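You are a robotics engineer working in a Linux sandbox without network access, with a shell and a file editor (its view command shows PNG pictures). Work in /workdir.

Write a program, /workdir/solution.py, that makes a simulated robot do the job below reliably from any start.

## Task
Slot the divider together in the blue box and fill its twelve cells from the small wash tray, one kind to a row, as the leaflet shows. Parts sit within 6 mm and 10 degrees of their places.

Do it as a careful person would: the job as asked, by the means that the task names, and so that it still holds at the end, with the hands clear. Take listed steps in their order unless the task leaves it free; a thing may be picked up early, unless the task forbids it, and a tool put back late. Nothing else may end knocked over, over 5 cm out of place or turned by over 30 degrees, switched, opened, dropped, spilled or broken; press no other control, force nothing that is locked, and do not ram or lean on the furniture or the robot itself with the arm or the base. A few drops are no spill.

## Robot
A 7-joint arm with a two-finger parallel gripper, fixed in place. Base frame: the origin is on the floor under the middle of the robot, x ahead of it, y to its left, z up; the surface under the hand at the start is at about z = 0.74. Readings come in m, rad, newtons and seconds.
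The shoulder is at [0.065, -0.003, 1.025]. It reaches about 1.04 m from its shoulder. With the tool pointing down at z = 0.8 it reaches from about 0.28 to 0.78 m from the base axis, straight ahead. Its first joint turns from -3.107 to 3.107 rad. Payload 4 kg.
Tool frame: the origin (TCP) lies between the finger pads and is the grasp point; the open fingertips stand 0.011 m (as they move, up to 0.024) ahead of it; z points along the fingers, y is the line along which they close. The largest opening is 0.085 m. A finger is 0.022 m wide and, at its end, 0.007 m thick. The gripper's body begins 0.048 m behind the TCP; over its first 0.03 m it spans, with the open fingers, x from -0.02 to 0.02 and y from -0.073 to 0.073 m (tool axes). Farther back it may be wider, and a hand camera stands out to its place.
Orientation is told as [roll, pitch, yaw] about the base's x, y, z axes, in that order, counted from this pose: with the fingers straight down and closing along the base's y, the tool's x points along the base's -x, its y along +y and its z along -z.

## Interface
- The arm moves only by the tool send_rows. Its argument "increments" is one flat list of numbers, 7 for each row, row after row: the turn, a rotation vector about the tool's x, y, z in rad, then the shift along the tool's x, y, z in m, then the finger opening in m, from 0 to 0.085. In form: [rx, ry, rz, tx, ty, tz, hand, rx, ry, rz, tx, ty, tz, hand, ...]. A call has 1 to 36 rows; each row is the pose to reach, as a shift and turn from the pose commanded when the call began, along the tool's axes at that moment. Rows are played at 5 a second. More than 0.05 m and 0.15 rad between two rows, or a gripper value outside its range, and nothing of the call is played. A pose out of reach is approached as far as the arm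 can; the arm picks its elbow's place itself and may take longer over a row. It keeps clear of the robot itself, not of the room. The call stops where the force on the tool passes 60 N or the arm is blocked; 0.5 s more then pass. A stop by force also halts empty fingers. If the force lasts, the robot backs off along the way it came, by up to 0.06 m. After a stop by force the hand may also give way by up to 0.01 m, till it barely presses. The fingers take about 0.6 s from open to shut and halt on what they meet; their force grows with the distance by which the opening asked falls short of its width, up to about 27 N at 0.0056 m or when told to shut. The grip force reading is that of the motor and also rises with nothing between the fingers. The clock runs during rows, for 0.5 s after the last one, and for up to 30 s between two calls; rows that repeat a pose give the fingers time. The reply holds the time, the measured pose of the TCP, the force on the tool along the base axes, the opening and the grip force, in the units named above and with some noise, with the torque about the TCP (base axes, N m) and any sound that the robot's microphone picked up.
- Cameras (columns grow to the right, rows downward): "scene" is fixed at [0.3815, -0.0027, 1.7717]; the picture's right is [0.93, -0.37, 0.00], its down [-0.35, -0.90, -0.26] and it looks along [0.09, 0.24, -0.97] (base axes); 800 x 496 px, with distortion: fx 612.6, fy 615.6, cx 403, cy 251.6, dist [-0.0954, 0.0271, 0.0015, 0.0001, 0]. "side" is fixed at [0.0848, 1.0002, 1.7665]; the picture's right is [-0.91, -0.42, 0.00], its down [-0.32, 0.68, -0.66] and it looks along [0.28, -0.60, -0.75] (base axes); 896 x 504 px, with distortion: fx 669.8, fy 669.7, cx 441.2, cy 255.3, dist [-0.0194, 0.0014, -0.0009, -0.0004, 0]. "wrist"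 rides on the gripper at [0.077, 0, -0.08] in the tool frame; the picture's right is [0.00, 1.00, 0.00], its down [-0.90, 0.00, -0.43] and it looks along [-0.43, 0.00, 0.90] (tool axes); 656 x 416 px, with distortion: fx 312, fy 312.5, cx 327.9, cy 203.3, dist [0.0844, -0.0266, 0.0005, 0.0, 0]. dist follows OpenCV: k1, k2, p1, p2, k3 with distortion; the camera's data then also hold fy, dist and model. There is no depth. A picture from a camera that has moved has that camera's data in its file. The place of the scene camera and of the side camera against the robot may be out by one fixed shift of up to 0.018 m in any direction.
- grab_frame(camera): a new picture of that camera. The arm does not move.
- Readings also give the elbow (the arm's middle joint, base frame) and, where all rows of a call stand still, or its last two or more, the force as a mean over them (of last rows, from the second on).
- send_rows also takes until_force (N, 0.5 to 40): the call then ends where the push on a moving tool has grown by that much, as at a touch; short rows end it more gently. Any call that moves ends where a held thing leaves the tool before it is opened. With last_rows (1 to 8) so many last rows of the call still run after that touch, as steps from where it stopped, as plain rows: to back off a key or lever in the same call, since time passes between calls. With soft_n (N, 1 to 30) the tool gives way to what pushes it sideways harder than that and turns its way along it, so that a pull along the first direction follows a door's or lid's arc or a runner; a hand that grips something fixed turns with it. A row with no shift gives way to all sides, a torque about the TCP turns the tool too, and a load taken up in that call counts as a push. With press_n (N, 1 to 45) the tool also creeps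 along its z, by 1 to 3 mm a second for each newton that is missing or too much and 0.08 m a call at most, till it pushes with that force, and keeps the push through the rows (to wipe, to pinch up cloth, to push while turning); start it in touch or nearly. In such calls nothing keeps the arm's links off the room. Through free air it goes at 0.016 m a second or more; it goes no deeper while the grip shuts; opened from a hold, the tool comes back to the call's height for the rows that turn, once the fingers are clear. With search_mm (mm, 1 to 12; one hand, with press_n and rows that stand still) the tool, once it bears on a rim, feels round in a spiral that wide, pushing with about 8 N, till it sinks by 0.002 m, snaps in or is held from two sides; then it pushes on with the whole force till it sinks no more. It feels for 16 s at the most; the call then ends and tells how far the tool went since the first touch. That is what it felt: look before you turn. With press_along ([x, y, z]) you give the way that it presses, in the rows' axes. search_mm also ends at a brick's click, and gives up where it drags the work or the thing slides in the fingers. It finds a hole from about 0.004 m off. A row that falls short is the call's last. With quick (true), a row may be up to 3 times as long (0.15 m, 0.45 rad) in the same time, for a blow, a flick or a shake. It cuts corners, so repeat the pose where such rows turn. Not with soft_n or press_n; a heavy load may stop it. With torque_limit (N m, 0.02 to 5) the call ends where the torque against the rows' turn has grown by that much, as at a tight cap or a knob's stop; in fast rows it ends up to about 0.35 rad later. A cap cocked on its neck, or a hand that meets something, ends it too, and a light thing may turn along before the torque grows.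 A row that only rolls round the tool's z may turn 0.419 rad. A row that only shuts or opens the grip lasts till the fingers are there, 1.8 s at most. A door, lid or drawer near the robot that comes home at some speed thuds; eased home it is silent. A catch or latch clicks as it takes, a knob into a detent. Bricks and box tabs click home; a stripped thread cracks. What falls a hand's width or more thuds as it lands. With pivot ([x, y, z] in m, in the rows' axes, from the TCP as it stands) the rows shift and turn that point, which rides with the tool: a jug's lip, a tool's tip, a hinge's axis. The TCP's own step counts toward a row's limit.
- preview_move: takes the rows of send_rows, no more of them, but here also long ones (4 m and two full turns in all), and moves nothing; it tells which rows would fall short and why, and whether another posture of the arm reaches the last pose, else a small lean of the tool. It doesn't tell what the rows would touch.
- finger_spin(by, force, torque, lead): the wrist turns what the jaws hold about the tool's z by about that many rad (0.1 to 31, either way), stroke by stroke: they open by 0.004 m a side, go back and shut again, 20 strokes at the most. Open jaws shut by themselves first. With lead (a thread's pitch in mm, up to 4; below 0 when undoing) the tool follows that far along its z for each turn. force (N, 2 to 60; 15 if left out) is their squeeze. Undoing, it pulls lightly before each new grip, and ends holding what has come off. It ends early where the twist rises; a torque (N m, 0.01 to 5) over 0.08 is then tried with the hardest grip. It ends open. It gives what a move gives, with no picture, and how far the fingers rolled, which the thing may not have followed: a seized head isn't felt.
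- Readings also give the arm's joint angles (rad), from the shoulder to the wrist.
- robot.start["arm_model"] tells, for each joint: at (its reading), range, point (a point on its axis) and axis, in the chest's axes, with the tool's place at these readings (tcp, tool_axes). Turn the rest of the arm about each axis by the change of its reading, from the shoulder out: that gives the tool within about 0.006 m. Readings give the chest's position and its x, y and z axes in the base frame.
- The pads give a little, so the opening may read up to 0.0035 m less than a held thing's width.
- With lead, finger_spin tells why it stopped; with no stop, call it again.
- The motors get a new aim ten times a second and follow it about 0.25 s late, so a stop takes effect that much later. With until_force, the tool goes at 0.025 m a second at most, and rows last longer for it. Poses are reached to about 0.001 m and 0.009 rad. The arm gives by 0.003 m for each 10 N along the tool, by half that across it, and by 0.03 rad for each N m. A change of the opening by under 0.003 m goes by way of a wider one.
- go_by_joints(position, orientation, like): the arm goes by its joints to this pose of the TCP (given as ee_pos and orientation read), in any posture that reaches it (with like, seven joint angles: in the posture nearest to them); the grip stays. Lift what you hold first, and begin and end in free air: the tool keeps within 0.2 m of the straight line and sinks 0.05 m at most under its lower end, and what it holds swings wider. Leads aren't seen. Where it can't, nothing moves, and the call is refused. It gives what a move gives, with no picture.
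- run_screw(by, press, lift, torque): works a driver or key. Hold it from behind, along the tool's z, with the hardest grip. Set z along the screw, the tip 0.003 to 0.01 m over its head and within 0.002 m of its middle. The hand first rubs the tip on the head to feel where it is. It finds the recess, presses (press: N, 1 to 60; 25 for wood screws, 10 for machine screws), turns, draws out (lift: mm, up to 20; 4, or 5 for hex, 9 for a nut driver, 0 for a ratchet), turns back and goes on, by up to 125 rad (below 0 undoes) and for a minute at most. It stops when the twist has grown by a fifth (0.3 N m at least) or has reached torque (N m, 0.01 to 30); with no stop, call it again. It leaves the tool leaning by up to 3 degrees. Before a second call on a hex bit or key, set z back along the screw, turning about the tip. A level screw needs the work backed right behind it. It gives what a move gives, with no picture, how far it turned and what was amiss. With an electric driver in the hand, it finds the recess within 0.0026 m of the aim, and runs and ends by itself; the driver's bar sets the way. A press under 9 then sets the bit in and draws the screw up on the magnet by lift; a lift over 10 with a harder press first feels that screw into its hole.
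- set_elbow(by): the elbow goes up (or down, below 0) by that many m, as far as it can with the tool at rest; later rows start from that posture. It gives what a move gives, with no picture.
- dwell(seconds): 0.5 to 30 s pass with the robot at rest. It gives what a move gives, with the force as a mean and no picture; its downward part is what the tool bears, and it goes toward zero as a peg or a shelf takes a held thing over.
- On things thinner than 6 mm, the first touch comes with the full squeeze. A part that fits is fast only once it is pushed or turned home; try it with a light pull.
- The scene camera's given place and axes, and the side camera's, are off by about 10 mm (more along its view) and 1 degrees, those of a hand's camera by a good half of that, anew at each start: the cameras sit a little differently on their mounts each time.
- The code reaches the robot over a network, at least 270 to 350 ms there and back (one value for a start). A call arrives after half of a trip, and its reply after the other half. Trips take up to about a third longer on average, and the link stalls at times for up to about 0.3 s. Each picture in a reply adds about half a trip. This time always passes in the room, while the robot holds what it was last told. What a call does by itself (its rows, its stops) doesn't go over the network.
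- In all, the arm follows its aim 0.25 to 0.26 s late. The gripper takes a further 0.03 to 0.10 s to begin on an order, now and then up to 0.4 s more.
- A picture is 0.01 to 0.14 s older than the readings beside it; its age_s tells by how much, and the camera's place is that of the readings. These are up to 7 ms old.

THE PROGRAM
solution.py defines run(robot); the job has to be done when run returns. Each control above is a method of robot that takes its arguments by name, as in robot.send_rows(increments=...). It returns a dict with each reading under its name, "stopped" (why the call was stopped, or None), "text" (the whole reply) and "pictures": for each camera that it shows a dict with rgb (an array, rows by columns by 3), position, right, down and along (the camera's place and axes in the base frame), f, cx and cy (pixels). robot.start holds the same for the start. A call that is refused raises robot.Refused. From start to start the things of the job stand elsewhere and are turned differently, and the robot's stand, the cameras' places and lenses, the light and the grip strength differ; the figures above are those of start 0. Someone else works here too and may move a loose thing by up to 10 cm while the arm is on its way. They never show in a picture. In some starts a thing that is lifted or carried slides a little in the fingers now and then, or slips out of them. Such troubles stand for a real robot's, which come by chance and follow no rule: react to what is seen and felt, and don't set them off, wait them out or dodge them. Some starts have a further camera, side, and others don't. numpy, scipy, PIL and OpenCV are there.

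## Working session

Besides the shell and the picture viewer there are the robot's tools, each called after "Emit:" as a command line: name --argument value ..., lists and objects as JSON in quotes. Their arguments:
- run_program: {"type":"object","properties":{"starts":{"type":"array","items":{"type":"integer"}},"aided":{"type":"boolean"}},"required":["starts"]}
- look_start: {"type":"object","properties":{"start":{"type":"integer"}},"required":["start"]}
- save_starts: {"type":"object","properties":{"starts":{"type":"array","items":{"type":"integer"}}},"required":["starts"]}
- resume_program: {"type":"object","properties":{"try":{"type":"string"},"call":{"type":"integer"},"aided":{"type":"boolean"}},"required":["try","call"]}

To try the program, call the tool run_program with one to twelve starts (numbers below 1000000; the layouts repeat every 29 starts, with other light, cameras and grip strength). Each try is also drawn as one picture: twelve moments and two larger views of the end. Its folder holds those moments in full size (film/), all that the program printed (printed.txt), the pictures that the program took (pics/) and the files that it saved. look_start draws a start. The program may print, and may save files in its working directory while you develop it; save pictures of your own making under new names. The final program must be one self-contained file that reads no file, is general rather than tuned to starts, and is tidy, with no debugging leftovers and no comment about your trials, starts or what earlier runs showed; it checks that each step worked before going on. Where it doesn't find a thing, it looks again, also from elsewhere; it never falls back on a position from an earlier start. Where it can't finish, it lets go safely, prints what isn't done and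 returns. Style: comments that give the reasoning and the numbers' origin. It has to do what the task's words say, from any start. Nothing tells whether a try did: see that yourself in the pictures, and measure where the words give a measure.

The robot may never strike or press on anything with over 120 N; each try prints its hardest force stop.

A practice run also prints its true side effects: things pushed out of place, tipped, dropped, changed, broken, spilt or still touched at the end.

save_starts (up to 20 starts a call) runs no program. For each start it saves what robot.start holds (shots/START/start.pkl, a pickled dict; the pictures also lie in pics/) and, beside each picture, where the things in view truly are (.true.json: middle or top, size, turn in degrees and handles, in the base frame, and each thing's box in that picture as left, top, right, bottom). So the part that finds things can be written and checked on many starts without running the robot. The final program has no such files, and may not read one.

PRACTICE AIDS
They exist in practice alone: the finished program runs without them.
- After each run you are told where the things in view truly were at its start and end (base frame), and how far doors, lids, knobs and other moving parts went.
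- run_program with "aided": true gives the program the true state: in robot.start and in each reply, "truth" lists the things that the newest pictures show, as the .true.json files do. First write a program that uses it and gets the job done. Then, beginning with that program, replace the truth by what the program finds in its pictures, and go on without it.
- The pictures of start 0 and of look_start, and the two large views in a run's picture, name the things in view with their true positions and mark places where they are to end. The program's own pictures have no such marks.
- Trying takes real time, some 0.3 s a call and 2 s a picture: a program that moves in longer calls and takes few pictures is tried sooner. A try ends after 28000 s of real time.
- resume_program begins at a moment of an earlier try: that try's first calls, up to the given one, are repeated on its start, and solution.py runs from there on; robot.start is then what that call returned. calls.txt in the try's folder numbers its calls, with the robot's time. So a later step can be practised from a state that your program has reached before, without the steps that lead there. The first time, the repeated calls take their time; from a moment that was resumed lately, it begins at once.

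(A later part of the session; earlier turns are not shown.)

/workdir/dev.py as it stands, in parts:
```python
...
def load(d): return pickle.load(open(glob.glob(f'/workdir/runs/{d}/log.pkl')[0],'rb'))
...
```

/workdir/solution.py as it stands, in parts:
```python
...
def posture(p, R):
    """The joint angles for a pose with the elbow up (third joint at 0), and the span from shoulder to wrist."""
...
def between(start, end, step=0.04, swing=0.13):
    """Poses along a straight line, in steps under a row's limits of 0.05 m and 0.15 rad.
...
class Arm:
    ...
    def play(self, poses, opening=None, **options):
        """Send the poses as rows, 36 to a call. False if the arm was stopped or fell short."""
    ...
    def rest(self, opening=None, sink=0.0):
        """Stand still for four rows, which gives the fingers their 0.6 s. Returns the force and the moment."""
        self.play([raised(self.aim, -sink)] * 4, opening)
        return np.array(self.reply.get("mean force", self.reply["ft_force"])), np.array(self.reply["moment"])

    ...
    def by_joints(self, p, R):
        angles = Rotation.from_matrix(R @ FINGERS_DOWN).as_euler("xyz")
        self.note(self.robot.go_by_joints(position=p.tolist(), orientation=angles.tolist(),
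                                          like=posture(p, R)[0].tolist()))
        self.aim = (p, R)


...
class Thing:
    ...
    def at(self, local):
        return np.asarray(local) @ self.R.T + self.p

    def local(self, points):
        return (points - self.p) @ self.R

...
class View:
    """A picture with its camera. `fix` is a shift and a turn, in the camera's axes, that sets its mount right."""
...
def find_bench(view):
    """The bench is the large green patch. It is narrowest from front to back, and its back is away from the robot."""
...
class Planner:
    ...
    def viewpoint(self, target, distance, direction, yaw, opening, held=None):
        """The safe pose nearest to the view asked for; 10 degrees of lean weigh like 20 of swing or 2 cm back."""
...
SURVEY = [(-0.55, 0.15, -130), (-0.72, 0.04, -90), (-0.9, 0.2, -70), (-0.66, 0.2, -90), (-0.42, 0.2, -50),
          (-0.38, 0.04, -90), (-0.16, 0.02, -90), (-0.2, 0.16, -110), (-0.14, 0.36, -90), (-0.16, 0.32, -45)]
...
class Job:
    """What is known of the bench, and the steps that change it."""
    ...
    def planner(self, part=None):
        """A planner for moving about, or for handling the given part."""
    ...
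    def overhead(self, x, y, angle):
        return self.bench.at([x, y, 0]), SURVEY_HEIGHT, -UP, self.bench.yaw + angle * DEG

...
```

```bash
cd /workdir && sed -n 1,200p src/h_job.py
```

```text
# ======================================================================================================================
# The job
# ======================================================================================================================

# Where the camera looks down on the bench: (x, y, the hand's yaw in degrees) in the bench's frame. From 0.42 m a
# picture covers 0.85 x 0.55 m, so all that is in reach is seen from several sides; the varied yaws bring out the
# error of the camera's mount.
SURVEY = [(-0.55, 0.15, -130), (-0.72, 0.04, -90), (-0.9, 0.2, -70), (-0.66, 0.2, -90), (-0.42, 0.2, -50),
          (-0.38, 0.04, -90), (-0.16, 0.02, -90), (-0.2, 0.16, -110), (-0.14, 0.36, -90), (-0.16, 0.32, -45)]
SURVEY_HEIGHT = 0.42
PATIENCE = 24  # steps without a new part in place; freeing, raising and regripping a fallen part may take half that


class Job:
    """What is known of the bench, and the steps that change it."""

    def __init__(self, robot):
        self.robot, self.arm = robot, Arm(robot)
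        self.fix = np.zeros(6)  # sets the wrist camera's mount right
        self.mounts = []  # that camera's given place in the tool frame, once for each picture
        self.bench = self.box = self.clutter = None
        self.boards, self.parts, self.done = [], [], set()  # leaflets, loose parts, filled places
        self.held = self.source = None  # what the hand holds, and where that was taken
        self.bumps = []  # obstacles that were felt but not seen
        self.effort = 0
        self.random = np.random.default_rng(0)

    # ---- What is known -----------------------------------------------------------------------------------------------

    def known_parts(self, without=None):
        """The loose and the seated parts, but for one part or place."""
        return ([part for part in self.parts if part is not without]
                + [seat(self.box, place) for place in self.done if place != without])

    def planner(self, part=None):
        """A planner for moving about, or for handling the given part."""
        solids, bench = room_solids(self.bench), self.bench
        if not self.boards:  # until it is seen, the leaflet may be anywhere along the back
            solids.append(Solid(bench.at([-1, 0.45, 0]), bench.R, [0.85, 0.13, 0.27]))
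        if not self.clutter:  # and parts may be anywhere at all
            solids.append(Solid(bench.at([-1, BENCH_DEPTH / 2, 0]), bench.R, [1, BENCH_DEPTH / 2, TALLEST]))
        for thing in self.boards + ([self.box, *self.known_parts(part)] if self.clutter else []):
            solids += thing.solids()
        if part:
            solids += self.bumps
            if part.lean > FALLEN and part.middle[2] < BENCH_Z + 0.027:  # the tips will go lower than a tray's rim
                solids.append(self.clutter.rims)
        return Planner(bench, solids, self.clutter)

    def screen(self, views, without=None):
        """Tell the views what may hide the box, part or place that is looked for."""
        things = [thing for thing in [self.box, *self.known_parts(without)] if thing is not without]
        for view in views:
            view.screens = [solid for thing in things for solid in thing.solids()]

    # ---- Moving and looking ------------------------------------------------------------------------------------------

    def route_to(self, pose, opening=None):
        return self.planner().route(self.arm.aim, pose, max(self.arm.width, opening or 0), self.held)

    def follow(self, path, opening=None):
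        try:
            self.arm.move(path, opening)
        finally:
            self.check_hold()
        self.arm.tidy_elbow()

    def travel(self, pose, opening=None):
        self.follow(self.route_to(pose, opening), opening)

    def overhead(self, x, y, angle):
        return self.bench.at([x, y, 0]), SURVEY_HEIGHT, -UP, self.bench.yaw + angle * DEG

    def home(self):
        """A pose high over the middle of the work."""
        return self.planner().viewpoint(*self.overhead(*SURVEY[0]), self.arm.width)

    def reset_posture(self):
        """A move by joints may stray by 0.2 m, so first get that far from the side wall, and above the leaflet."""
        x, y, z = self.bench.local(self.arm.p)
        self.arm.play(between(self.arm.aim, (self.bench.at([min(x, -0.25), y, max(z, 0.33)]), self.arm.R)))
        self.arm.by_joints(*self.home())

    def picture(self):
        """A view from here. The camera's given place on the hand is averaged over the noise of the arm's readings."""
        picture = self.robot.grab_frame(camera="wrist")["pictures"]["wrist"]
        record(self, picture)  #DBG
        self.mounts.append((picture["position"] - self.arm.p) @ self.arm.R)
        return HandView(picture, self.fix, np.median(self.mounts, axis=0), self.arm.width)

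    def look(self, wishes):
        """Take a picture for each (target, distance, direction, yaw) that the hand can get near to."""
        views = []
        for wish in wishes:
            try:
                path = self.route_to(self.planner().viewpoint(*wish, self.arm.width, self.held))
            except Trouble:
                say('   no look:', traceback.format_exc().splitlines()[-1])  #DBG
                continue
            self.follow(path)
            views.append(self.picture())
        return views

    def look_round(self, target, distances):
        """Three views, 24 degrees off the vertical: from the right, from behind and from the left."""
        yaws = bearing(target) + np.array([80, 180, 280]) * DEG
        views = self.look([(target, distance, unit(0.45 * heading(yaw) - UP), yaw)
                           for distance, yaw in zip(distances, yaws)])
        if len(views) < 2:
            raise Trouble("there is no room for a close look")
        return views

    def look_at(self, target, distance, R):
        """One view with the hand turned like R. The target is put above the picture's middle, clear of the fingers."""
        _, down, along = (R @ CAMERA_AXES).T
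        return self.look([(target + 0.24 * distance * down, distance, along, yaw_and_tilt(R)[0])])

    # ---- Surveying ---------------------------------------------------------------------------------------------------

    def begin(self):
        """Find the bench with a fixed camera, and take the posture that the plans count on."""
        for camera in [name for name in ("scene", "scene", "side") if name in self.robot.start["pictures"]]:
            self.bench = find_bench(View(self.robot.grab_frame(camera=camera)["pictures"][camera]))
            if self.bench:
                self.arm.rest(0.01)
                self.reset_posture()
                return
        raise Trouble("the bench is not in sight")

    def survey(self):
        """Look over the whole bench and find everything anew. A later survey looks from other places."""
        first = self.clutter is None
        spots = SURVEY
        if self.effort or not first:
            spots = SURVEY + self.random.uniform(-1, 1, np.shape(SURVEY)) * [0.04, 0.04, 30]
        self.arm.rest(0.01)  # nearly shut fingers hide the least
        views = self.look([self.overhead(*spot) for spot in spots])
        if len(views) < 3:
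            raise Trouble("too little of the bench was seen")
        if first:
            self.map_room(views)
        if not any(map(self.note_box, reversed(views))) and first:  # a filled box may show too little blue
            raise Trouble("the blue box is not in sight")
        if first:
            close = self.look_round(self.box.at(0.03 * UP), (0.22, 0.2, 0.28))
            self.set_camera_right(views + close)
            self.map_room(views)
        else:
            close = self.box_views()
        self.box = refine(self.box, close, freedom(0.005, 0, 0.05), (6, 3))
        say('box', self.box.p * 1e3, self.box.yaw / DEG, 'fix', self.fix * 1e3, np.array([agreement(self.box, [v]) for v in close]))  #DBG
        if min(agreement(self.box, [view]) for view in close) < 0.45:  # it was moved between two of these views
            raise Trouble("the pictures of the box disagree")
        self.parts = []
        self.review(close)
        self.take_stock(views + close)

    def map_room(self, views):
        self.bench = refine(self.bench, views, freedom(0.02, 0, 0.03), (30, 12, 4))
        self.boards = find_boards(self.bench, views)

    def set_camera_right(self, views):
        """Calibrate on the box, from those views that show it where the last one does: it may have been moved.

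        A wrong mount gives the box a wrong size in close views, so some of these only join in the second round.
        """
        fix = self.fix
        for fewest in (3, 4):
            any(map(self.note_box, reversed(views)))
            spots = {view: spot_box(view, self.box) for view in views}
            steady = [view for view, spot in spots.items()
                      if spot is not None and np.linalg.norm(spot[:2] - self.box.p[:2]) < 0.045]
            if len(steady) < fewest:
                raise Trouble("too few pictures show the box in one place")
            box, fix = calibrate(self.box, steady, fix)
            for view in views:
                view.correct(fix).mask_fingers()
        # A view that cuts the box off may show none of its rim, so a quarter of the views need not agree.
        if sum(agreement(box, [view]) > 0.6 for view in steady) < max(4, 0.75 * len(steady)):
            raise Trouble("the pictures of the box disagree")
        self.box, self.fix = box, fix

    def take_stock(self, views):
        """Find the loose parts and the clutter. A part that is found in its place counts as done."""
        self.screen(views)
        vacant = [seat(self.box, place) for place in PLACES if place not in self.done]
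        for part in find_parts(self.bench, views, self.boards, self.box, self.known_parts(), vacant):
            places = [place for place in PLACES if sits_at(part, seat(self.box, place))]
            self.done.update(places)
            if not places:
                self.parts.append(part)
        self.clutter = Clutter(self.bench, views, [self.box, *self.known_parts()])
        say('SURVEY done', len(self.done), 'parts', dict(collections.Counter(p.kind for p in self.parts)), [(p.kind, round(p.lean / DEG)) for p in self.parts if p.lean > .05])  #DBG

    # ---- Watching the box --------------------------------------------------------------------------------------------

    def note_box(self, view):
        """Find the box in a view. Both its long sides look alike: the far one is made its back, and stays so."""
```

```bash
cd /workdir && sed -n 470,620p src/h_job.py; cat src/b_arm.py
```

```text
        return next(filter(None, plans), None)

    def move_on(self, part, places):
        """Bring a part one move nearer to these places, or with no places out of the way. False if it cannot be."""
        say('==', part.kind, part.p, round(part.lean / DEG))  #DBG
        if part.lean > 0.1 * DEG:
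            self.inspect(part)
        plan = self.plan(part, places)
        if not plan:
            return False
        held, opening, goal = plan
        say('   plan pitch', round(np.arctan2(held.R[0, 2], -held.R[2, 2]) / DEG), opening, 'via', goal and (self.bench.local(goal.p), round(goal.lean / DEG)))  #DBG
        self.pick(part, held, opening)
        if goal:
            self.set_down(goal)
        else:
            self.confirm(self.put_in(places))
        return True

    def drag(self, part, pose, shift):
        """Feel for the part with shut tips and draw it along, pressing by 2 mm, which is a few newtons."""
        self.travel(raised(pose, 0.08), 0.0)
        self.arm.creep(raised(pose, 0.008))
        if not self.arm.creep(raised(pose, -0.008), 3, 0.002):
            p, R = raised(self.arm.aim, -0.002)
            self.arm.play([(p, R)])
            self.arm.creep((p + shift, R), 10, 0.002)
        self.arm.rise(0.08)
        part.p = part.p + shift  # a guess, to be inspected

    def make_room(self, part):
        """Free a part that cannot be gripped: drag it, or else (and every fourth time) take a neighbour away."""
        stroke = part.lean > 15 * DEG and self.effort % 4 < 3 and self.planner(part).stroke(part)
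        if stroke:
            say('   DRAG', stroke[1] @ self.bench.R * 1e3)  #DBG
            self.drag(part, *stroke)
            return True
        seated = {seat(self.box, place): place for place in self.done if place[0] in PROFILES}
        apart = {other: np.linalg.norm(other.at(0.04 * UP) - part.at(0.04 * UP)) for other in [*self.parts, *seated]}
        for other in sorted((other for other in apart if 0 < apart[other] < 0.09), key=apart.get):
            if other in seated:
                self.done.remove(seated[other])
                self.parts.append(other)
            if self.move_on(other, []):
                return True
        return False

    def step(self, kind):
        """Make one move towards placing a part of this kind. Whatever lies loose in the box comes first."""
        def rank(part):
            # A fallen strip goes first, as it needs room across the box; a fallen fitting last, when its
            # neighbours are gone. Otherwise the nearest part goes first.
            return (part.lean > 5 * DEG) != part.is_strip, np.linalg.norm(part.p - SHOULDER)

        places = [place for place in PLACES if place[0] == kind and place not in self.done]
        strays = [part for part in self.parts if (abs(self.box.local(part.middle)[:2]) < BOX_HALF + 0.005).all()]
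        parts = sorted(strays or [part for part in self.parts if part.kind == kind], key=rank)
        if any(self.move_on(part, places if part.kind == kind else []) for part in parts):
            return
        if not any(self.make_room(part) for part in parts):
            raise Trouble(f"no {kind} can be taken" if parts else f"a {kind} is missing")

    def make_safe(self):
        """Get the hand above everything, in a known posture, and put back what it holds."""
        self.arm.rest()
        with contextlib.suppress(Trouble):
            self.check_hold()
        lowest = self.held.carried(*self.arm.aim).bottom if self.held else self.arm.p[2] - 0.05
        if lowest < CARRY_Z:
            self.arm.play(self.arm.way_up(CARRY_Z - lowest))
        if self.arm.is_tangled():
            self.reset_posture()
        if self.held:
            self.set_down(self.source)

    def work(self):
        """Fill the places in the leaflet's order, until a last look from three sides finds all in order."""
        kinds = list(dict.fromkeys(place[0] for place in PLACES))
        surveyed, most_done = False, 0
        while True:
            left = [place[0] for place in PLACES if place[0] in kinds and place not in self.done]
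            try:
                if not surveyed or self.arm.is_tangled():
                    self.make_safe()
                if not surveyed:
                    self.survey()
                    surveyed = True
                elif left:
                    self.step(left[0])
                else:
                    self.check_box()
                    final(self)  #DBG
                    return
            except (Trouble, self.robot.Refused) as trouble:
                print(f"{trouble}; looking again")
                say('TROUBLE', trouble)  #DBG
                surveyed = False
            self.effort = 0 if len(self.done) > most_done else self.effort + 1
            most_done = max(most_done, len(self.done))
            if self.effort > PATIENCE:  # the other rows can be filled without this one, but none without the divider
                if not left or left[0] in STRIP_HALF:
                    raise Trouble("no headway is being made")
                kinds.remove(left[0])
                self.effort = 0

    def withdraw(self):
        """End with an empty hand, high over the bench."""
        with contextlib.suppress(Trouble, self.robot.Refused):
            self.make_safe()
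        with contextlib.suppress(Trouble, self.robot.Refused):
            if self.held:  # it could not be put back, so it is lowered onto whatever is under it
                self.arm.creep(raised(self.arm.aim, BENCH_Z - self.arm.p[2]))
                self.let_go()
            self.travel(self.home())


def run(robot):
    job = Job(robot)
    try:
        job.begin()
        job.work()
    except (Trouble, robot.Refused) as trouble:
        print(f"Cannot go on: {trouble}")
    if job.bench:
        job.withdraw()
    missing = collections.Counter(place[0] for place in PLACES if place not in job.done)
    if missing:
        say('NOT DONE', dict(missing))  #DBG
        print("Not in place:", ", ".join(f"{count} x {kind}" for kind, count in missing.items()))
    else:
        print("The divider and all twelve fittings were seen in their places.")


# ======================================================================================================================
# A model of the arm and the hand
# ======================================================================================================================

# Where the first two joint axes meet, and the lengths on to elbow, wrist and TCP, as in the robot's arm_model.
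SHOULDER = np.array([0.06, 0.0, 1.025])
UPPER_ARM, FOREARM, HAND_LENGTH = 0.4208, 0.3143, 0.3095
# The wrist camera's place and its right, down and along (columns) in the tool frame, from the robot's data.
CAMERA_AT = np.array([0.077, 0.0, -0.08])
CAMERA_AXES = np.array([[0.0, -0.9028, -0.4301], [1.0, 0.0, 0.0], [0.0, -0.4301, 0.9028]])
FINGER_HALF, FINGER_THICK = 0.011, 0.007  # a fingertip is 22 mm wide and 7 mm thick


def tool_axes(yaw, tilt=(0.0, 0.0, 0.0)):
    return about_z(yaw) @ turn(tilt) @ FINGERS_DOWN


def yaw_and_tilt(R):
    """The inverse of tool_axes."""
    axis = np.cross(-UP, R[:, 2])
    size = np.linalg.norm(axis)
    tilt = axis * np.arctan2(size, -R[2, 2]) / max(size, 1e-12)
    yaw = bearing((turn(-tilt) @ R @ FINGERS_DOWN)[:, 0])
    return yaw, about_z(-yaw) @ tilt


def posture(p, R):
    """The joint angles for a pose with the elbow up (third joint at 0), and the span from shoulder to wrist."""
    wrist = p - HAND_LENGTH * R[:, 2] - SHOULDER
    span = np.linalg.norm(wrist)
    d = np.clip(span, 0.12, UPPER_ARM + FOREARM - 1e-4)
    q1 = bearing(wrist)
    q4 = np.pi - np.arccos((UPPER_ARM**2 + FOREARM**2 - d * d) / (2 * UPPER_ARM * FOREARM))
    q2 = np.arccos(wrist[2] / span) - np.arccos((UPPER_ARM**2 + d * d - FOREARM**2) / (2 * UPPER_ARM * d))
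    c, s = np.cos(q2 + q4), np.sin(q2 + q4)
    hand = (about_z(q1) @ np.array([[c, 0, s], [0, 1, 0], [-s, 0, c]])).T @ R
    q5 = -bearing(hand[:, 2])
    q6 = np.arccos(np.clip(hand[2, 2], -1, 1))
    q7 = wrap(np.pi - np.arctan2(hand[2, 1], -hand[2, 0]))
    return np.array([q1, q2, 0.0, q4, q5, q6, q7]), span


def pose_of(q):
    """The inverse of posture."""
    upper, fore = (about_z(q[0]) @ turn([0, bend, 0]) for bend in (q[1], q[1] + q[3]))
    R = fore @ about_z(-q[4]) @ turn([0, q[5], 0]) @ about_z(np.pi - q[6])
    return SHOULDER + UPPER_ARM * upper[:, 2] + FOREARM * fore[:, 2] + HAND_LENGTH * R[:, 2], R


def elbow_place(p, R):
    q, _ = posture(p, R)
    return SHOULDER + UPPER_ARM * (np.sin(q[1]) * heading(q[0]) + np.cos(q[1]) * UP)


def reachable(p, R, slack=0.0):
    """Is the pose clear of a straight arm (span 0.735), a straight wrist and the ends of the joints' ranges?"""
    q, span = posture(p, R)
    return (span < 0.727 + 0.02 * slack and q[3] < 2.42 + 0.3 * slack and abs(q[4]) < 2.0 + slack
            and 0.3 - slack / 2 < q[5] < 1.9 + slack / 2 and abs(q[6]) < 2.4 + slack)


def within_reach(p, R):
    """At the very end of the reach, lean the tool outward by up to 3 degrees: that draws the wrist in."""
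    q, span = posture(p, R)
    lean = np.clip((span - 0.726) / HAND_LENGTH * 1.1, 0, 3 * DEG)
    return p, turn(lean * heading(q[0] - np.pi / 2)) @ R


def raised(pose, height):
    return within_reach(pose[0] + height * UP, pose[1])


def backed_off(pose, distance):
    """Go up as steeply as can be done in the plane of the pads, so that open fingers do not brush the part."""
    p, R = pose
    return within_reach(p + distance * unit(UP - R[2, 1] * R[:, 1]), R)


def eye_pose(target, distance, direction, yaw):
    """The pose in which the wrist camera looks at the target in this direction."""
    R = tool_axes(yaw)
    along = R @ CAMERA_AXES[:, 2]
    axis = np.cross(along, direction)
    size = np.linalg.norm(axis)
    R = turn(axis * np.arctan2(size, along @ direction) / max(size, 1e-9)) @ R
    return target - distance * direction - R @ CAMERA_AT, R


def between(start, end, step=0.04, swing=0.13):
    """Poses along a straight line, in steps under a row's limits of 0.05 m and 0.15 rad.

    The hand turns the way round that keeps the last joint in its range, which need not be the shorter way.
    """
    (p0, R0), (p1, R1) = start, end
    (yaw0, tilt0), (yaw1, tilt1) = yaw_and_tilt(R0), yaw_and_tilt(R1)
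    easy0, easy1 = (bearing(p - SHOULDER) - np.pi for p in (p0, p1))  # the yaws with the last joint at 0
    by = wrap(yaw1 - easy1) + easy1 - wrap(yaw0 - easy0) - easy0
    if abs(wrap(by)) < 0.05:
        by = wrap(by)
    n = int(max(np.linalg.norm(p1 - p0) / step, (abs(by) + np.linalg.norm(tilt1 - tilt0)) / swing)) + 1
    return [(p0 + (p1 - p0) * t, tool_axes(yaw0 + by * t, tilt0 + (tilt1 - tilt0) * t))
            for t in np.arange(1, n + 1) / n]


def swing_between(start, end):
    """Poses along an even change of all joints; each joint's lever to the TCP (m) sets the number of steps."""
    q0, q1 = posture(*start)[0], posture(*end)[0]
    n = int(abs(q1 - q0) @ [0.9, 0.9, 0, 0.6, 0.3, 0.3, 0.3] / 0.04) + 1
    return [pose_of(q) for q in np.linspace(q0, q1, n + 1)[1:-1]] + [end]


def tip_ahead(opening):
    """How far the tips stand ahead of the TCP: swinging on 57 mm links, 11 mm when open and 24 mm when shut."""
    return 0.024 - 0.94 * (0.057 - np.sqrt(0.057**2 - (opening / 2 - 0.005) ** 2))


@functools.lru_cache(None)
def finger_points(opening):
    """Points on both fingers in the tool frame. They thicken from the tips towards their links."""
    back = np.r_[0:0.04:0.005, 0.04:0.071:0.01]
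    thick = np.interp(back, [0, 0.02, 0.037, 0.05, 0.07], [FINGER_THICK, 0.009, 0.016, 0.03, 0.045])
    wide = np.where(back < 0.045, FINGER_HALF, 0.02)
    z = tip_ahead(opening) - back
    return np.vstack([np.c_[wide * x, side * np.minimum(opening / 2 + thick * y, 0.073), z]
                      for side in (-1, 1) for x in np.linspace(-1, 1, 6) for y in (0, 0.5, 1)])


def shell(low, high, step=0.012):
    """Points on the faces of a block."""
    axes = [np.linspace(a, b, int(np.ceil((b - a) / step)) + 1) for a, b in zip(low, high)]
    grid = np.array(list(itertools.product(*axes)))
    return grid[(np.isclose(grid, low) | np.isclose(grid, high)).any(1)]


# The hand behind the fingers, in the tool frame: from the robot's data, and farther back from its pictures.
HAND_BODY = np.vstack([
    shell([-0.02, -0.07, -0.10], [0.02, 0.07, -0.048]),  # palm and links
    shell([-0.04, -0.04, -0.15], [0.04, 0.04, -0.078], 0.02),  # housing
    shell([-0.07, -0.027, -0.128], [-0.04, 0.027, -0.075], 0.018),  # what stands out opposite the camera
    shell([0.058, -0.022, -0.12], [0.105, 0.022, -0.07], 0.016),  # camera
    shell([0.04, -0.047, -0.19], [0.092, 0.047, -0.138], 0.026)])  # what stands out above the camera


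def body_gap(solids, p, R):
    """The gap to the hand's body and to the arm, whose links are taken as tubes of 6 cm radius."""
    wrist, elbow = p - HAND_LENGTH * R[:, 2], elbow_place(p, R)
    links = np.linspace([p - 0.17 * R[:, 2], wrist, elbow], [wrist, elbow, SHOULDER], 7).reshape(-1, 3)
    return min(gap_to(solids, HAND_BODY @ R.T + p), gap_to(solids, links, 0.06))


def finger_gap(solids, p, R, opening):
    return gap_to(solids, finger_points(opening) @ R.T + p)
```

```bash
cd /workdir && ls runs/040_start5811; cat runs/040_start5811/calls.txt | cut -c1-400; grep -n "def route" -A60 src/g_plan.py | head -120
```

```text
calls.txt
film
film.png
pics
printed.txt
solution.py
1 0.2 s grab_frame
2 2.6 s send_rows
3 3.7 s send_rows
4 5.7 s send_rows
5 11.8 s send_rows
324:    def route(self, start, end, opening, held):
325-        """The plainest path that keeps 2 cm clear, or as much as its ends do; failing that, the clearest one.
326-
327-        Detours lead away from the walls and the leaflet: to the left, to the front or back, and up.
328-        """
329-        enough = min(0.02, *(self.clearance(pose, opening, held) - 0.001 for pose in (start, end)))
330-        direct = between(start, end)
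331-        halfway = direct[len(direct) // 2]
332-        asides = sorted(itertools.product((0, -0.08), (0, 0.08, -0.06, -0.14), (0, 0.04, 0.12)), key=np.linalg.norm)
333-        ways = itertools.product((between, swing_between), np.array(asides) @ self.bench.R.T, ([halfway], [start, end]))
334-        widest, best = 0.003, None
335-        for join, aside, vias in ways:
336-            stops = [start, *((p + aside, R) for p, R in vias if aside.any()), end]
337-            path = [pose for leg in zip(stops, stops[1:]) for pose in join(*leg)]
338-            gap = np.inf
339-            for pose in path:
340-                gap = min(gap, self.clearance(pose, opening, held))
341-                if gap < min(widest, enough):
342-                    break
343-            if gap >= max(enough, 0):
344-                return path
345-            if gap > widest:
346-                widest, best = gap, path
347-        if best is None:
348-            raise Trouble("no clear way for the hand")
349-        return best
```

Emit:
save_starts --starts '[5811]'

```text
shots/5811: start.pkl, pics/000_scene.true.json, pics/000_wrist.true.json, pics/000_side.true.json
```

```bash
cd /workdir && cat > t80.py <<'E'
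import pickle,glob,numpy as np
np.set_printoptions(precision=3,suppress=True,linewidth=200)
fs=sorted(glob.glob('shots/*/start.pkl'),key=lambda f:int(f.split('/')[1]))
for f in fs:
    s=pickle.load(open(f,'rb'))
    n=int(f.split('/')[1])
    print(n,n%29,np.array(s['ee_pos']),np.array(s['orientation']),np.array(s['joint angles']),np.array(s['chest position']))
E
python t80.py
```

```text
0 0 [0.27  0.372 1.023] [0. 0. 0.] [ 1.047  0.307 -0.007  1.566  0.002  1.271  2.086] [ 0.    -0.     1.025]
1 1 [0.421 0.119 1.044] [0. 0. 0.] [-0.438  0.328 -1.007  1.635  0.284  1.337  2.529] [ 0.    -0.     1.025]
2 2 [0.245 0.411 1.064] [0. 0. 0.] [ 1.148  0.339  0.003  1.384 -0.002  1.417  1.997] [-0.     0.     1.025]
3 3 [0.541 0.052 1.014] [0. 0. 0.] [-0.422  0.609 -0.939  1.37   0.489  1.401  2.634] [-0.     0.     1.025]
4 4 [0.262 0.378 1.079] [0. 0. 0.] [ 1.038  0.283 -0.051  1.419  0.014  1.442  2.053] [-0.     0.     1.025]
5 5 [0.397 0.231 1.095] [0. 0. 0.] [ 0.258  0.262 -0.456  1.424  0.115  1.482  2.431] [ 0.    -0.     1.025]
6 6 [0.272 0.38  0.988] [0. 0. 0.] [ 1.056  0.353 -0.002  1.618  0.     1.169  2.084] [-0.    -0.     1.025]
7 7 [0.147 0.436 1.007] [0. 0. 0.] [ 1.36   0.358 -0.016  1.546  0.005  1.237  1.766] [-0.    -0.     1.025]
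8 8 [ 0.455 -0.068  1.047] [ 0.    -0.002 -0.002] [ 2.051 -0.794  1.398  1.618  0.784  1.66   2.505] [-0.    -0.     1.025]
9 9 [0.52  0.03  1.052] [0. 0. 0.] [-0.571  0.604 -1.148  1.356  0.545  1.52   2.611] [-0.    -0.     1.025]
10 10 [0.472 0.271 1.004] [ 0.002  0.    -0.002] [ 0.435  0.482 -0.234  1.375  0.11   1.295  2.47 ] [-0.     0.     1.025]
11 11 [0.359 0.318 0.986] [0. 0. 0.] [ 0.721  0.363 -0.129  1.613  0.051  1.169  2.279] [ 0.    -0.     1.025]
12 12 [0.33  0.397 1.012] [0. 0. 0.] [ 0.904  0.438 -0.103  1.408  0.045  1.299  2.131] [-0.     0.     1.025]
13 13 [ 0.448 -0.102  1.053] [-0.002  0.    -0.002] [ 0.143  0.237  0.518  1.588 -0.119  1.346 -2.754] [0.    0.    1.025]
14 14 [0.449 0.098 1.044] [0. 0. 0.] [-0.515  0.435 -1.121  1.573  0.396  1.384  2.498] [-0.     0.     1.025]
15 15 [0.459 0.022 1.054] [ 0.    -0.001 -0.002] [-0.791  0.771 -1.677  1.55   0.77   1.66   2.3  ] [-0.    -0.     1.025]
16 16 [0.108 0.36  1.088] [0. 0. 0.] [ 1.426  0.126 -0.009  1.59   0.002  1.426  1.707] [-0.    -0.     1.025]
17 17 [0.1   0.449 1.022] [ 0.002 -0.002  0.   ] [ 1.492  0.358  0.017  1.496 -0.003  1.286  1.667] [-0.     0.     1.025]
18 18 [ 0.482 -0.04   1.095] [ 0.     0.    -0.002] [ 2.196 -0.742  1.45   1.417  0.752  1.765  2.532] [-0.     0.     1.025]
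19 19 [0.457 0.295 1.051] [ 0.002 -0.002  0.   ] [ 0.538  0.457 -0.164  1.257  0.073  1.433  2.447] [-0.    -0.     1.025]
20 20 [ 0.488 -0.117  1.049] [0. 0. 0.] [ 0.298  0.398  0.85   1.468 -0.298  1.41  -2.581] [-0.     0.     1.025]
21 21 [0.459 0.291 1.023] [0. 0. 0.] [ 0.483  0.475 -0.234  1.326  0.108  1.353  2.424] [-0.    -0.     1.025]
22 22 [0.506 0.004 1.042] [0. 0. 0.] [-0.665  0.579 -1.161  1.431  0.529  1.471  2.656] [-0.    -0.     1.025]
23 23 [0.28  0.364 1.02 ] [0. 0. 0.] [ 1.012  0.307 -0.014  1.578  0.005  1.257  2.114] [-0.    -0.     1.025]
24 24 [0.241 0.423 1.048] [0. 0. 0.] [ 1.161  0.368 -0.002  1.395  0.     1.377  1.979] [ 0.    -0.     1.025]
25 25 [0.459 0.036 1.023] [ 0.    -0.002 -0.002] [ 2.288 -0.717  1.532  1.681  0.719  1.511  2.321] [-0.     0.     1.025]
26 26 [0.442 0.127 1.045] [0. 0. 0.] [-0.426  0.426 -1.093  1.566  0.382  1.386  2.44 ] [ 0.    -0.     1.025]
27 27 [0.436 0.209 1.012] [0. 0. 0.] [ 0.094  0.38  -0.583  1.567  0.216  1.258  2.429] [ 0.    -0.     1.025]
28 28 [0.49  0.14  1.035] [0. 0. 0.] [-0.237  0.494 -0.883  1.431  0.382  1.395  2.487] [ 0.    -0.     1.025]
3001 14 [0.473 0.118 0.988] [ 0.    -0.002  0.   ] [-0.298  0.473 -0.857  1.616  0.374  1.223  2.51 ] [-0.     0.     1.025]
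3002 15 [ 0.511 -0.078  1.037] [0. 0. 0.] [ 0.202  0.391  0.564  1.447 -0.209  1.365 -2.773] [ 0.    -0.     1.025]
3003 16 [0.088 0.416 1.033] [0. 0. 0.] [ 1.489  0.276 -0.014  1.574  0.003  1.29   1.639] [ 0.    -0.     1.025]
3004 17 [0.451 0.24  1.052] [0. 0. 0.] [ 0.286  0.396 -0.398  1.379  0.152  1.398  2.459] [ 0.    -0.     1.024]
3005 18 [ 0.514 -0.176  1.036] [0. 0. 0.] [ 0.007  0.475  0.621  1.344 -0.272  1.408 -2.538] [0.    0.    1.025]
3006 19 [0.178 0.424 1.017] [0. 0. 0.] [ 1.272  0.34  -0.031  1.536  0.01   1.264  1.836] [-0.    -0.     1.025]
3007 20 [ 0.532 -0.108  1.016] [0. 0. 0.] [ 0.229  0.503  0.744  1.401 -0.339  1.368 -2.62 ] [-0.    -0.     1.025]
3008 21 [0.15  0.434 1.059] [0. 0. 0.] [ 1.365  0.325  0.003  1.422 -0.002  1.395  1.78 ] [0.    0.    1.025]
3009 22 [0.307 0.294 1.095] [0. 0. 0.] [ 0.833  0.175 -0.044  1.506  0.007  1.461  2.265] [0.    0.    1.025]
3010 23 [0.086 0.452 1.03 ] [0. 0. 0.] [ 1.471  0.361 -0.056  1.464  0.021  1.316  1.614] [-0.    -0.     1.025]
3011 24 [ 0.467 -0.031  1.046] [ 0.    -0.002 -0.002] [ 2.155 -0.773  1.447  1.6    0.768  1.635  2.445] [-0.     0.     1.025]
3012 25 [0.173 0.334 1.093] [0. 0. 0.] [ 1.234  0.098 -0.009  1.602  0.     1.442  1.899] [0.    0.    1.025]
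3013 26 [0.187 0.42  1.032] [0. 0. 0.] [ 1.272  0.326 -0.003  1.506  0.002  1.309  1.866] [-0.    -0.     1.025]
3014 27 [0.428 0.166 1.024] [0. 0. 0.] [-0.07   0.323 -0.661  1.618  0.206  1.272  2.513] [-0.    -0.     1.025]
3015 28 [ 0.523 -0.     0.986] [0. 0. 0.] [-0.599  0.616 -1.012  1.503  0.532  1.316  2.677] [-0.     0.     1.025]
3016 0 [0.528 0.13  0.988] [0. 0. 0.] [-0.239  0.618 -0.881  1.421  0.478  1.326  2.475] [-0.    -0.     1.025]
3017 1 [0.337 0.312 1.051] [0. 0. 0.] [ 0.822  0.269 -0.026  1.527  0.005  1.346  2.293] [-0.    -0.     1.025]
3018 2 [0.06  0.456 1.021] [0. 0. 0.] [ 1.56   0.374 -0.01   1.475  0.003  1.293  1.571] [0.    0.    1.025]
3019 3 [0.456 0.06  1.068] [0. 0. 0.] [-0.609  0.407 -1.115  1.511  0.367  1.45   2.625] [0.    0.    1.025]
3020 4 [0.442 0.128 1.025] [0. 0. 0.] [-0.412  0.438 -1.072  1.614  0.394  1.325  2.423] [ 0.    -0.     1.025]
5811 11 [0.358 0.241 1.094] [0. 0. 0.] [ 0.445  0.185 -0.286  1.508  0.052  1.457  2.409] [ 0.    -0.     1.025]
```

View /workdir/runs/040_start5811/film.png

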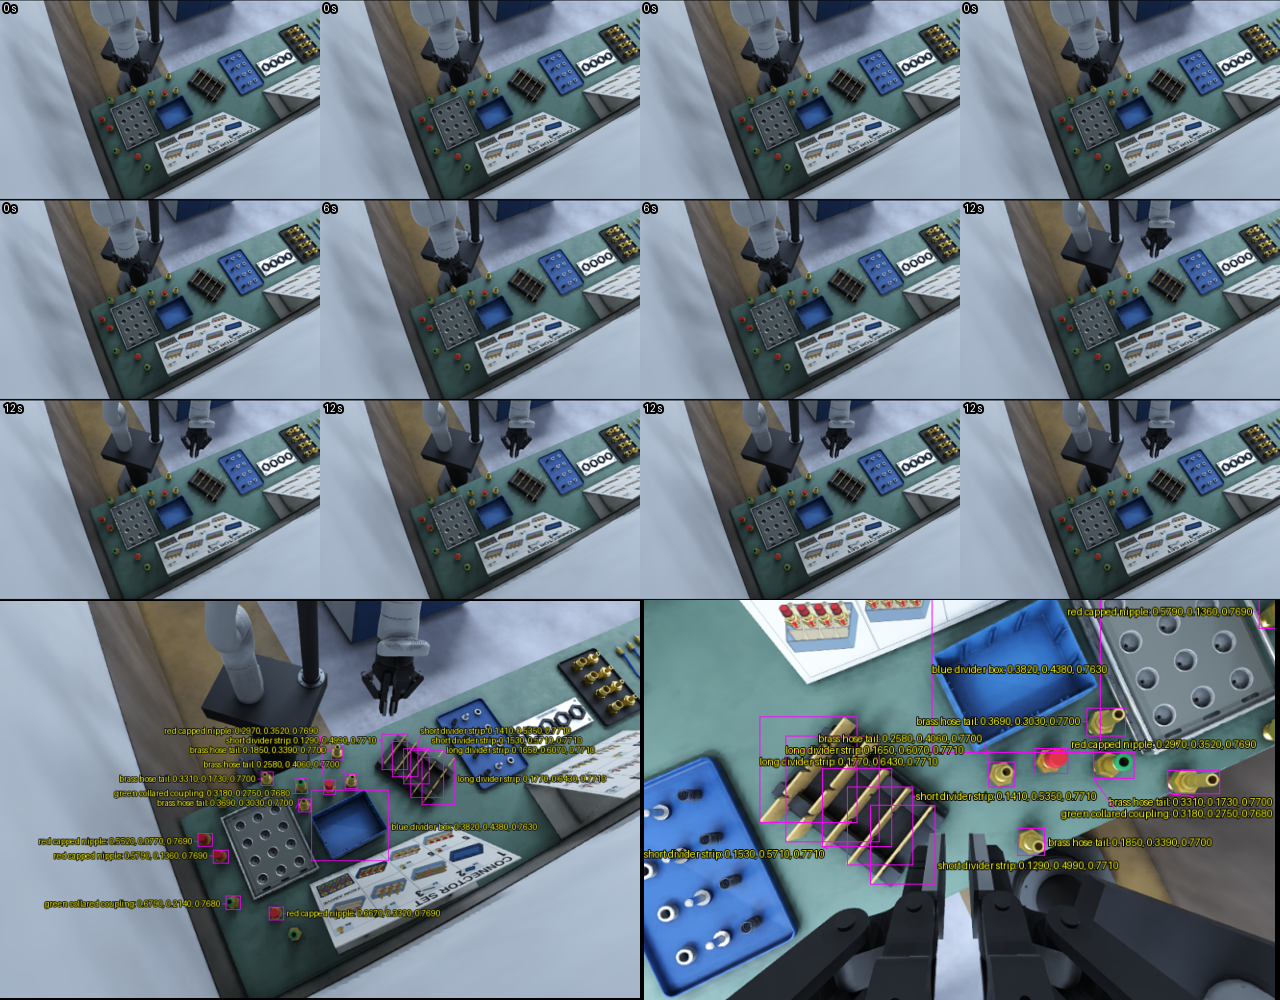

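```bash
cd /workdir && cat build.sh final.sh py; grep -n "def viewpoint" -A32 src/g_plan.py; grep -n "def find_bench" -A45 src/f_find.py
```

```text
cat src/[a-w]_*.py src/x_debug.py $@ > solution.py
cat src/[a-w]_*.py | grep -v "#DBG$" > solution.py
#!/bin/sh
OMP_NUM_THREADS=1 PYTHONPATH=/workdir:$PYTHONPATH exec python "$@"
304:    def viewpoint(self, target, distance, direction, yaw, opening, held=None):
305-        """The safe pose nearest to the view asked for; 10 degrees of lean weigh like 20 of swing or 2 cm back."""
306-        options = itertools.product((0, 10, 20, 30, 40, 50), range(-180, 180, 15), (0, 0.05, 0.1))
307-        options = sorted(options, key=lambda option: np.sum(np.abs(option) / [10, 20, 0.02]))
308-        for towards, (lean, swing, back) in itertools.product(self.leanings(target), options):
309-            pose = eye_pose(target, distance + back, unit(direction + np.tan(lean * DEG) * towards), yaw + swing * DEG)
310-            if (reachable(*pose) and pose[0][2] > CARRY_Z + 0.025 and body_gap(self.solids, *pose) > 0.03
311-                    and self.clearance(pose, opening, held) > 0.015):
312-                return pose
313-        raise Trouble("no place to look from")
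314-
315-    def clearance(self, pose, opening, held):
316-        """The least gap on the way. A held part passes close over others by design, so its gap counts double."""
317-        if not reachable(*pose, slack=0.3):
318-            return -1.0
319-        gaps = [body_gap(self.solids, *pose), finger_gap(self.solids, *pose, opening)]
320-        if held:
321-            gaps.append(2 * gap_to(self.solids, held.carried(*pose).points()))
322-        return min(gaps)
323-
324-    def route(self, start, end, opening, held):
325-        """The plainest path that keeps 2 cm clear, or as much as its ends do; failing that, the clearest one.
326-
327-        Detours lead away from the walls and the leaflet: to the left, to the front or back, and up.
328-        """
329-        enough = min(0.02, *(self.clearance(pose, opening, held) - 0.001 for pose in (start, end)))
330-        direct = between(start, end)
331-        halfway = direct[len(direct) // 2]
332-        asides = sorted(itertools.product((0, -0.08), (0, 0.08, -0.06, -0.14), (0, 0.04, 0.12)), key=np.linalg.norm)
333-        ways = itertools.product((between, swing_between), np.array(asides) @ self.bench.R.T, ([halfway], [start, end]))
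334-        widest, best = 0.003, None
335-        for join, aside, vias in ways:
336-            stops = [start, *((p + aside, R) for p, R in vias if aside.any()), end]
12:def find_bench(view):
13-    """The bench is the large green patch. It is narrowest from front to back, and its back is away from the robot."""
14-    mask = is_bench(*(cv2.blur(c, (3, 3)) for c in view.chroma())).astype(np.uint8)
15-    count, labels, stats, _ = cv2.connectedComponentsWithStats(cv2.morphologyEx(mask, cv2.MORPH_OPEN, np.ones((5, 5))))
16-    large = (stats[:, cv2.CC_STAT_AREA] > 600) & (np.arange(count) > 0)
17-    rows, cols = np.nonzero(large[labels][::2, ::2])
18-    if not len(rows):
19-        return None
20-    points = view.on_level(np.c_[cols, rows] * 2.0, BENCH_Z)
21-    points = points[np.hypot(points[:, 0], points[:, 1]) < PLAN_LENGTH]
22-    hull = cv2.convexHull(points[:, :2].astype(np.float32))[:, 0]
23-    angles = bearing(points.mean(0)) + np.arange(-90, 90, 0.25) * DEG
24-    depths = np.ptp(hull @ np.array([np.cos(angles), np.sin(angles)]), axis=0)
25-    R = about_z(angles[depths.argmin()] - np.pi / 2)
26-    x, y, _ = (points @ R).T
27-    return Thing("bench", R @ [np.percentile(x, 99.8), np.percentile(y, 0.3), BENCH_Z], R)
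28-
29-
30-def plan_grid(bench, height=0.0, step=CELL):
31-    x, y = np.meshgrid(np.arange(-PLAN_LENGTH, 0, step), np.arange(0, BENCH_DEPTH, step))
32-    return bench.at(np.dstack([x, y, np.full(x.shape, height)]))
33-
34-
35-def sightings(views, points, mask, boards=()):
36-    """The named mask of each view at these points, left out where the view does not show a point."""
37-    values = []
38-    for view in views:
39-        pixels = view.project(points)
40-        seen = view.shows(pixels)
41-        for board in boards:
42-            eye, local = board.local(view.p), board.local(points)
43-            behind = local[..., 1] * eye[1] < 0
44-            through = eye + (local - eye) * (eye[1] / np.where(behind, eye[1] - local[..., 1], 1))[..., None]
45-            seen &= ~(behind & (abs(through[..., 0]) < BOARD_HALF + 0.005) & (through[..., 2] < BOARD_HEIGHT))
46-        values.append(np.ma.array(sample(view.mask(mask), pixels), mask=~seen))
47-    return np.ma.stack(values)
48-
49-
50-def in_print(points, boards):
51-    """Which points are on or behind a leaflet? The parts drawn there must not be taken for real ones."""
52-    printed = np.zeros(points.shape[:-1], bool)
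53-    for board in boards:
54-        local = board.local(points)
55-        printed |= (abs(local[..., 0]) < BOARD_HALF) & (local[..., 1] > -0.011)
56-    return printed
57-
```

```bash
cd /workdir && python ends.py 040; cat ends.py; cat t79.py
```

```text
import sys,glob,cv2,numpy as np
ims=[]
for d in sorted(glob.glob(f'runs/{sys.argv[1]}_*')):
    f=sorted(glob.glob(d+'/pics/*_wrist.png'),key=lambda s:int(s.split('/')[-1].split('_')[0]))[-2]
    im=cv2.resize(cv2.imread(f)[:290,128:528],None,fx=1.1,fy=1.1); cv2.putText(im,d[9:],(4,18),0,.6,(0,0,255),2); ims.append(im)
while len(ims)%4: ims.append(ims[0]*0)
cv2.imwrite('v/ends.png',np.vstack([np.hstack(ims[i:i+4]) for i in range(0,len(ims),4)]))
from t78 import *
def fixof(d):
    F=sorted(glob.glob(f'{d}/pics/*_wrist.png'))
    j=Job.__new__(Job); j.done=set(); j.box=None; j.fix=np.zeros(6); j.parts=[]
    V=[HandView(pic(f),np.zeros(6),MOUNT,0.01) for f in F[1:14]]
    any(map(j.note_box,reversed(V[:10]))); j.set_camera_right(V); j.done=set(PLACES); return j,F
def measure(j,F,w):
    V=[HandView(pic(f),j.fix,MOUNT,w) for f in F]; j.screen(V,j.box)
    j.box=refine(j.box,V,freedom(.005,0,.05),(12,6,3)); out=[]
    for place in PLACES:
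        if place[0] in PROFILES:
            g=seat(j.box,place); j.screen(V,place); p=sharpen(g,V,freedom(0.002,0,0.02),(6,4,3))
            out.append([np.linalg.norm(p.middle-g.middle)*1e3,wrap(p.yaw-g.yaw,np.pi/3)/DEG,agreement(p,V)])
    return np.array(out),agreement(j.box,V)
def one(d):
    j,F=fixof(d); m,a=measure(j,F[-3:],0.01 if '4035' in d else .035)
    s=f'{d} box fit {a:.2f}  worst mm {m[:,0].max():.1f}  worst deg {abs(m[:,1]).max():.1f} | greens mm {m[8:,0].max():.1f} deg {abs(m[8:,1]).max():.1f} least fit {m[:,2].min():.2f}'
    return s
if __name__=='__main__':
    with Pool(2) as p:
        for r in p.imap(one,sorted(glob.glob('runs/039_*'))): print(r)Traceback (most recent call last):
  File "/workdir/ends.py", line 4, in <module>
    f=sorted(glob.glob(d+'/pics/*_wrist.png'),key=lambda s:int(s.split('/')[-1].split('_')[0]))[-2]
      ~~~~~~~~~~~~~~~~~~~~~~~~~~~~~~~~~~~~~~~~~~~~~~~~~~~~~~~~~~~~~~~~~~~~~~~~~~~~~~~~~~~~~~~~~^^^^
IndexError: list index out of range
```

```bash
cd /workdir && sed -i "s/))\[-2\]/))[-2:][0]/" ends.py && python ends.py 040 && cat > /tmp/probe.py <<'E'


def run(robot):
    np.set_printoptions(precision=3, suppress=True, linewidth=200)
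    job = Job(robot)
    job.bench = find_bench(View(robot.grab_frame(camera="scene")["pictures"]["scene"]))
    job.arm.rest(0.01)
    print('local', job.bench.local(job.arm.p), job.arm.joints)
    x, y, z = job.bench.local(job.arm.p)
    job.arm.play(between(job.arm.aim, (job.bench.at([min(x, -0.25), y, max(z, 0.33)]), job.arm.R)))
    for spot in SURVEY[:1] * 2 + SURVEY[1:5] + SURVEY[:1]:
        pose = job.planner().viewpoint(*job.overhead(*spot), job.arm.width)
        print(spot, pose[0], job.bench.local(pose[0]), posture(*pose)[0])
        try:
            job.arm.by_joints(*pose)
            print('  ok', job.arm.joints)
        except robot.Refused as e:
            print('  refused', e)
E
cat src/[a-w]_*.py /tmp/probe.py | grep -v "#DBG$" > solution.py
```

```text
(no output)
```

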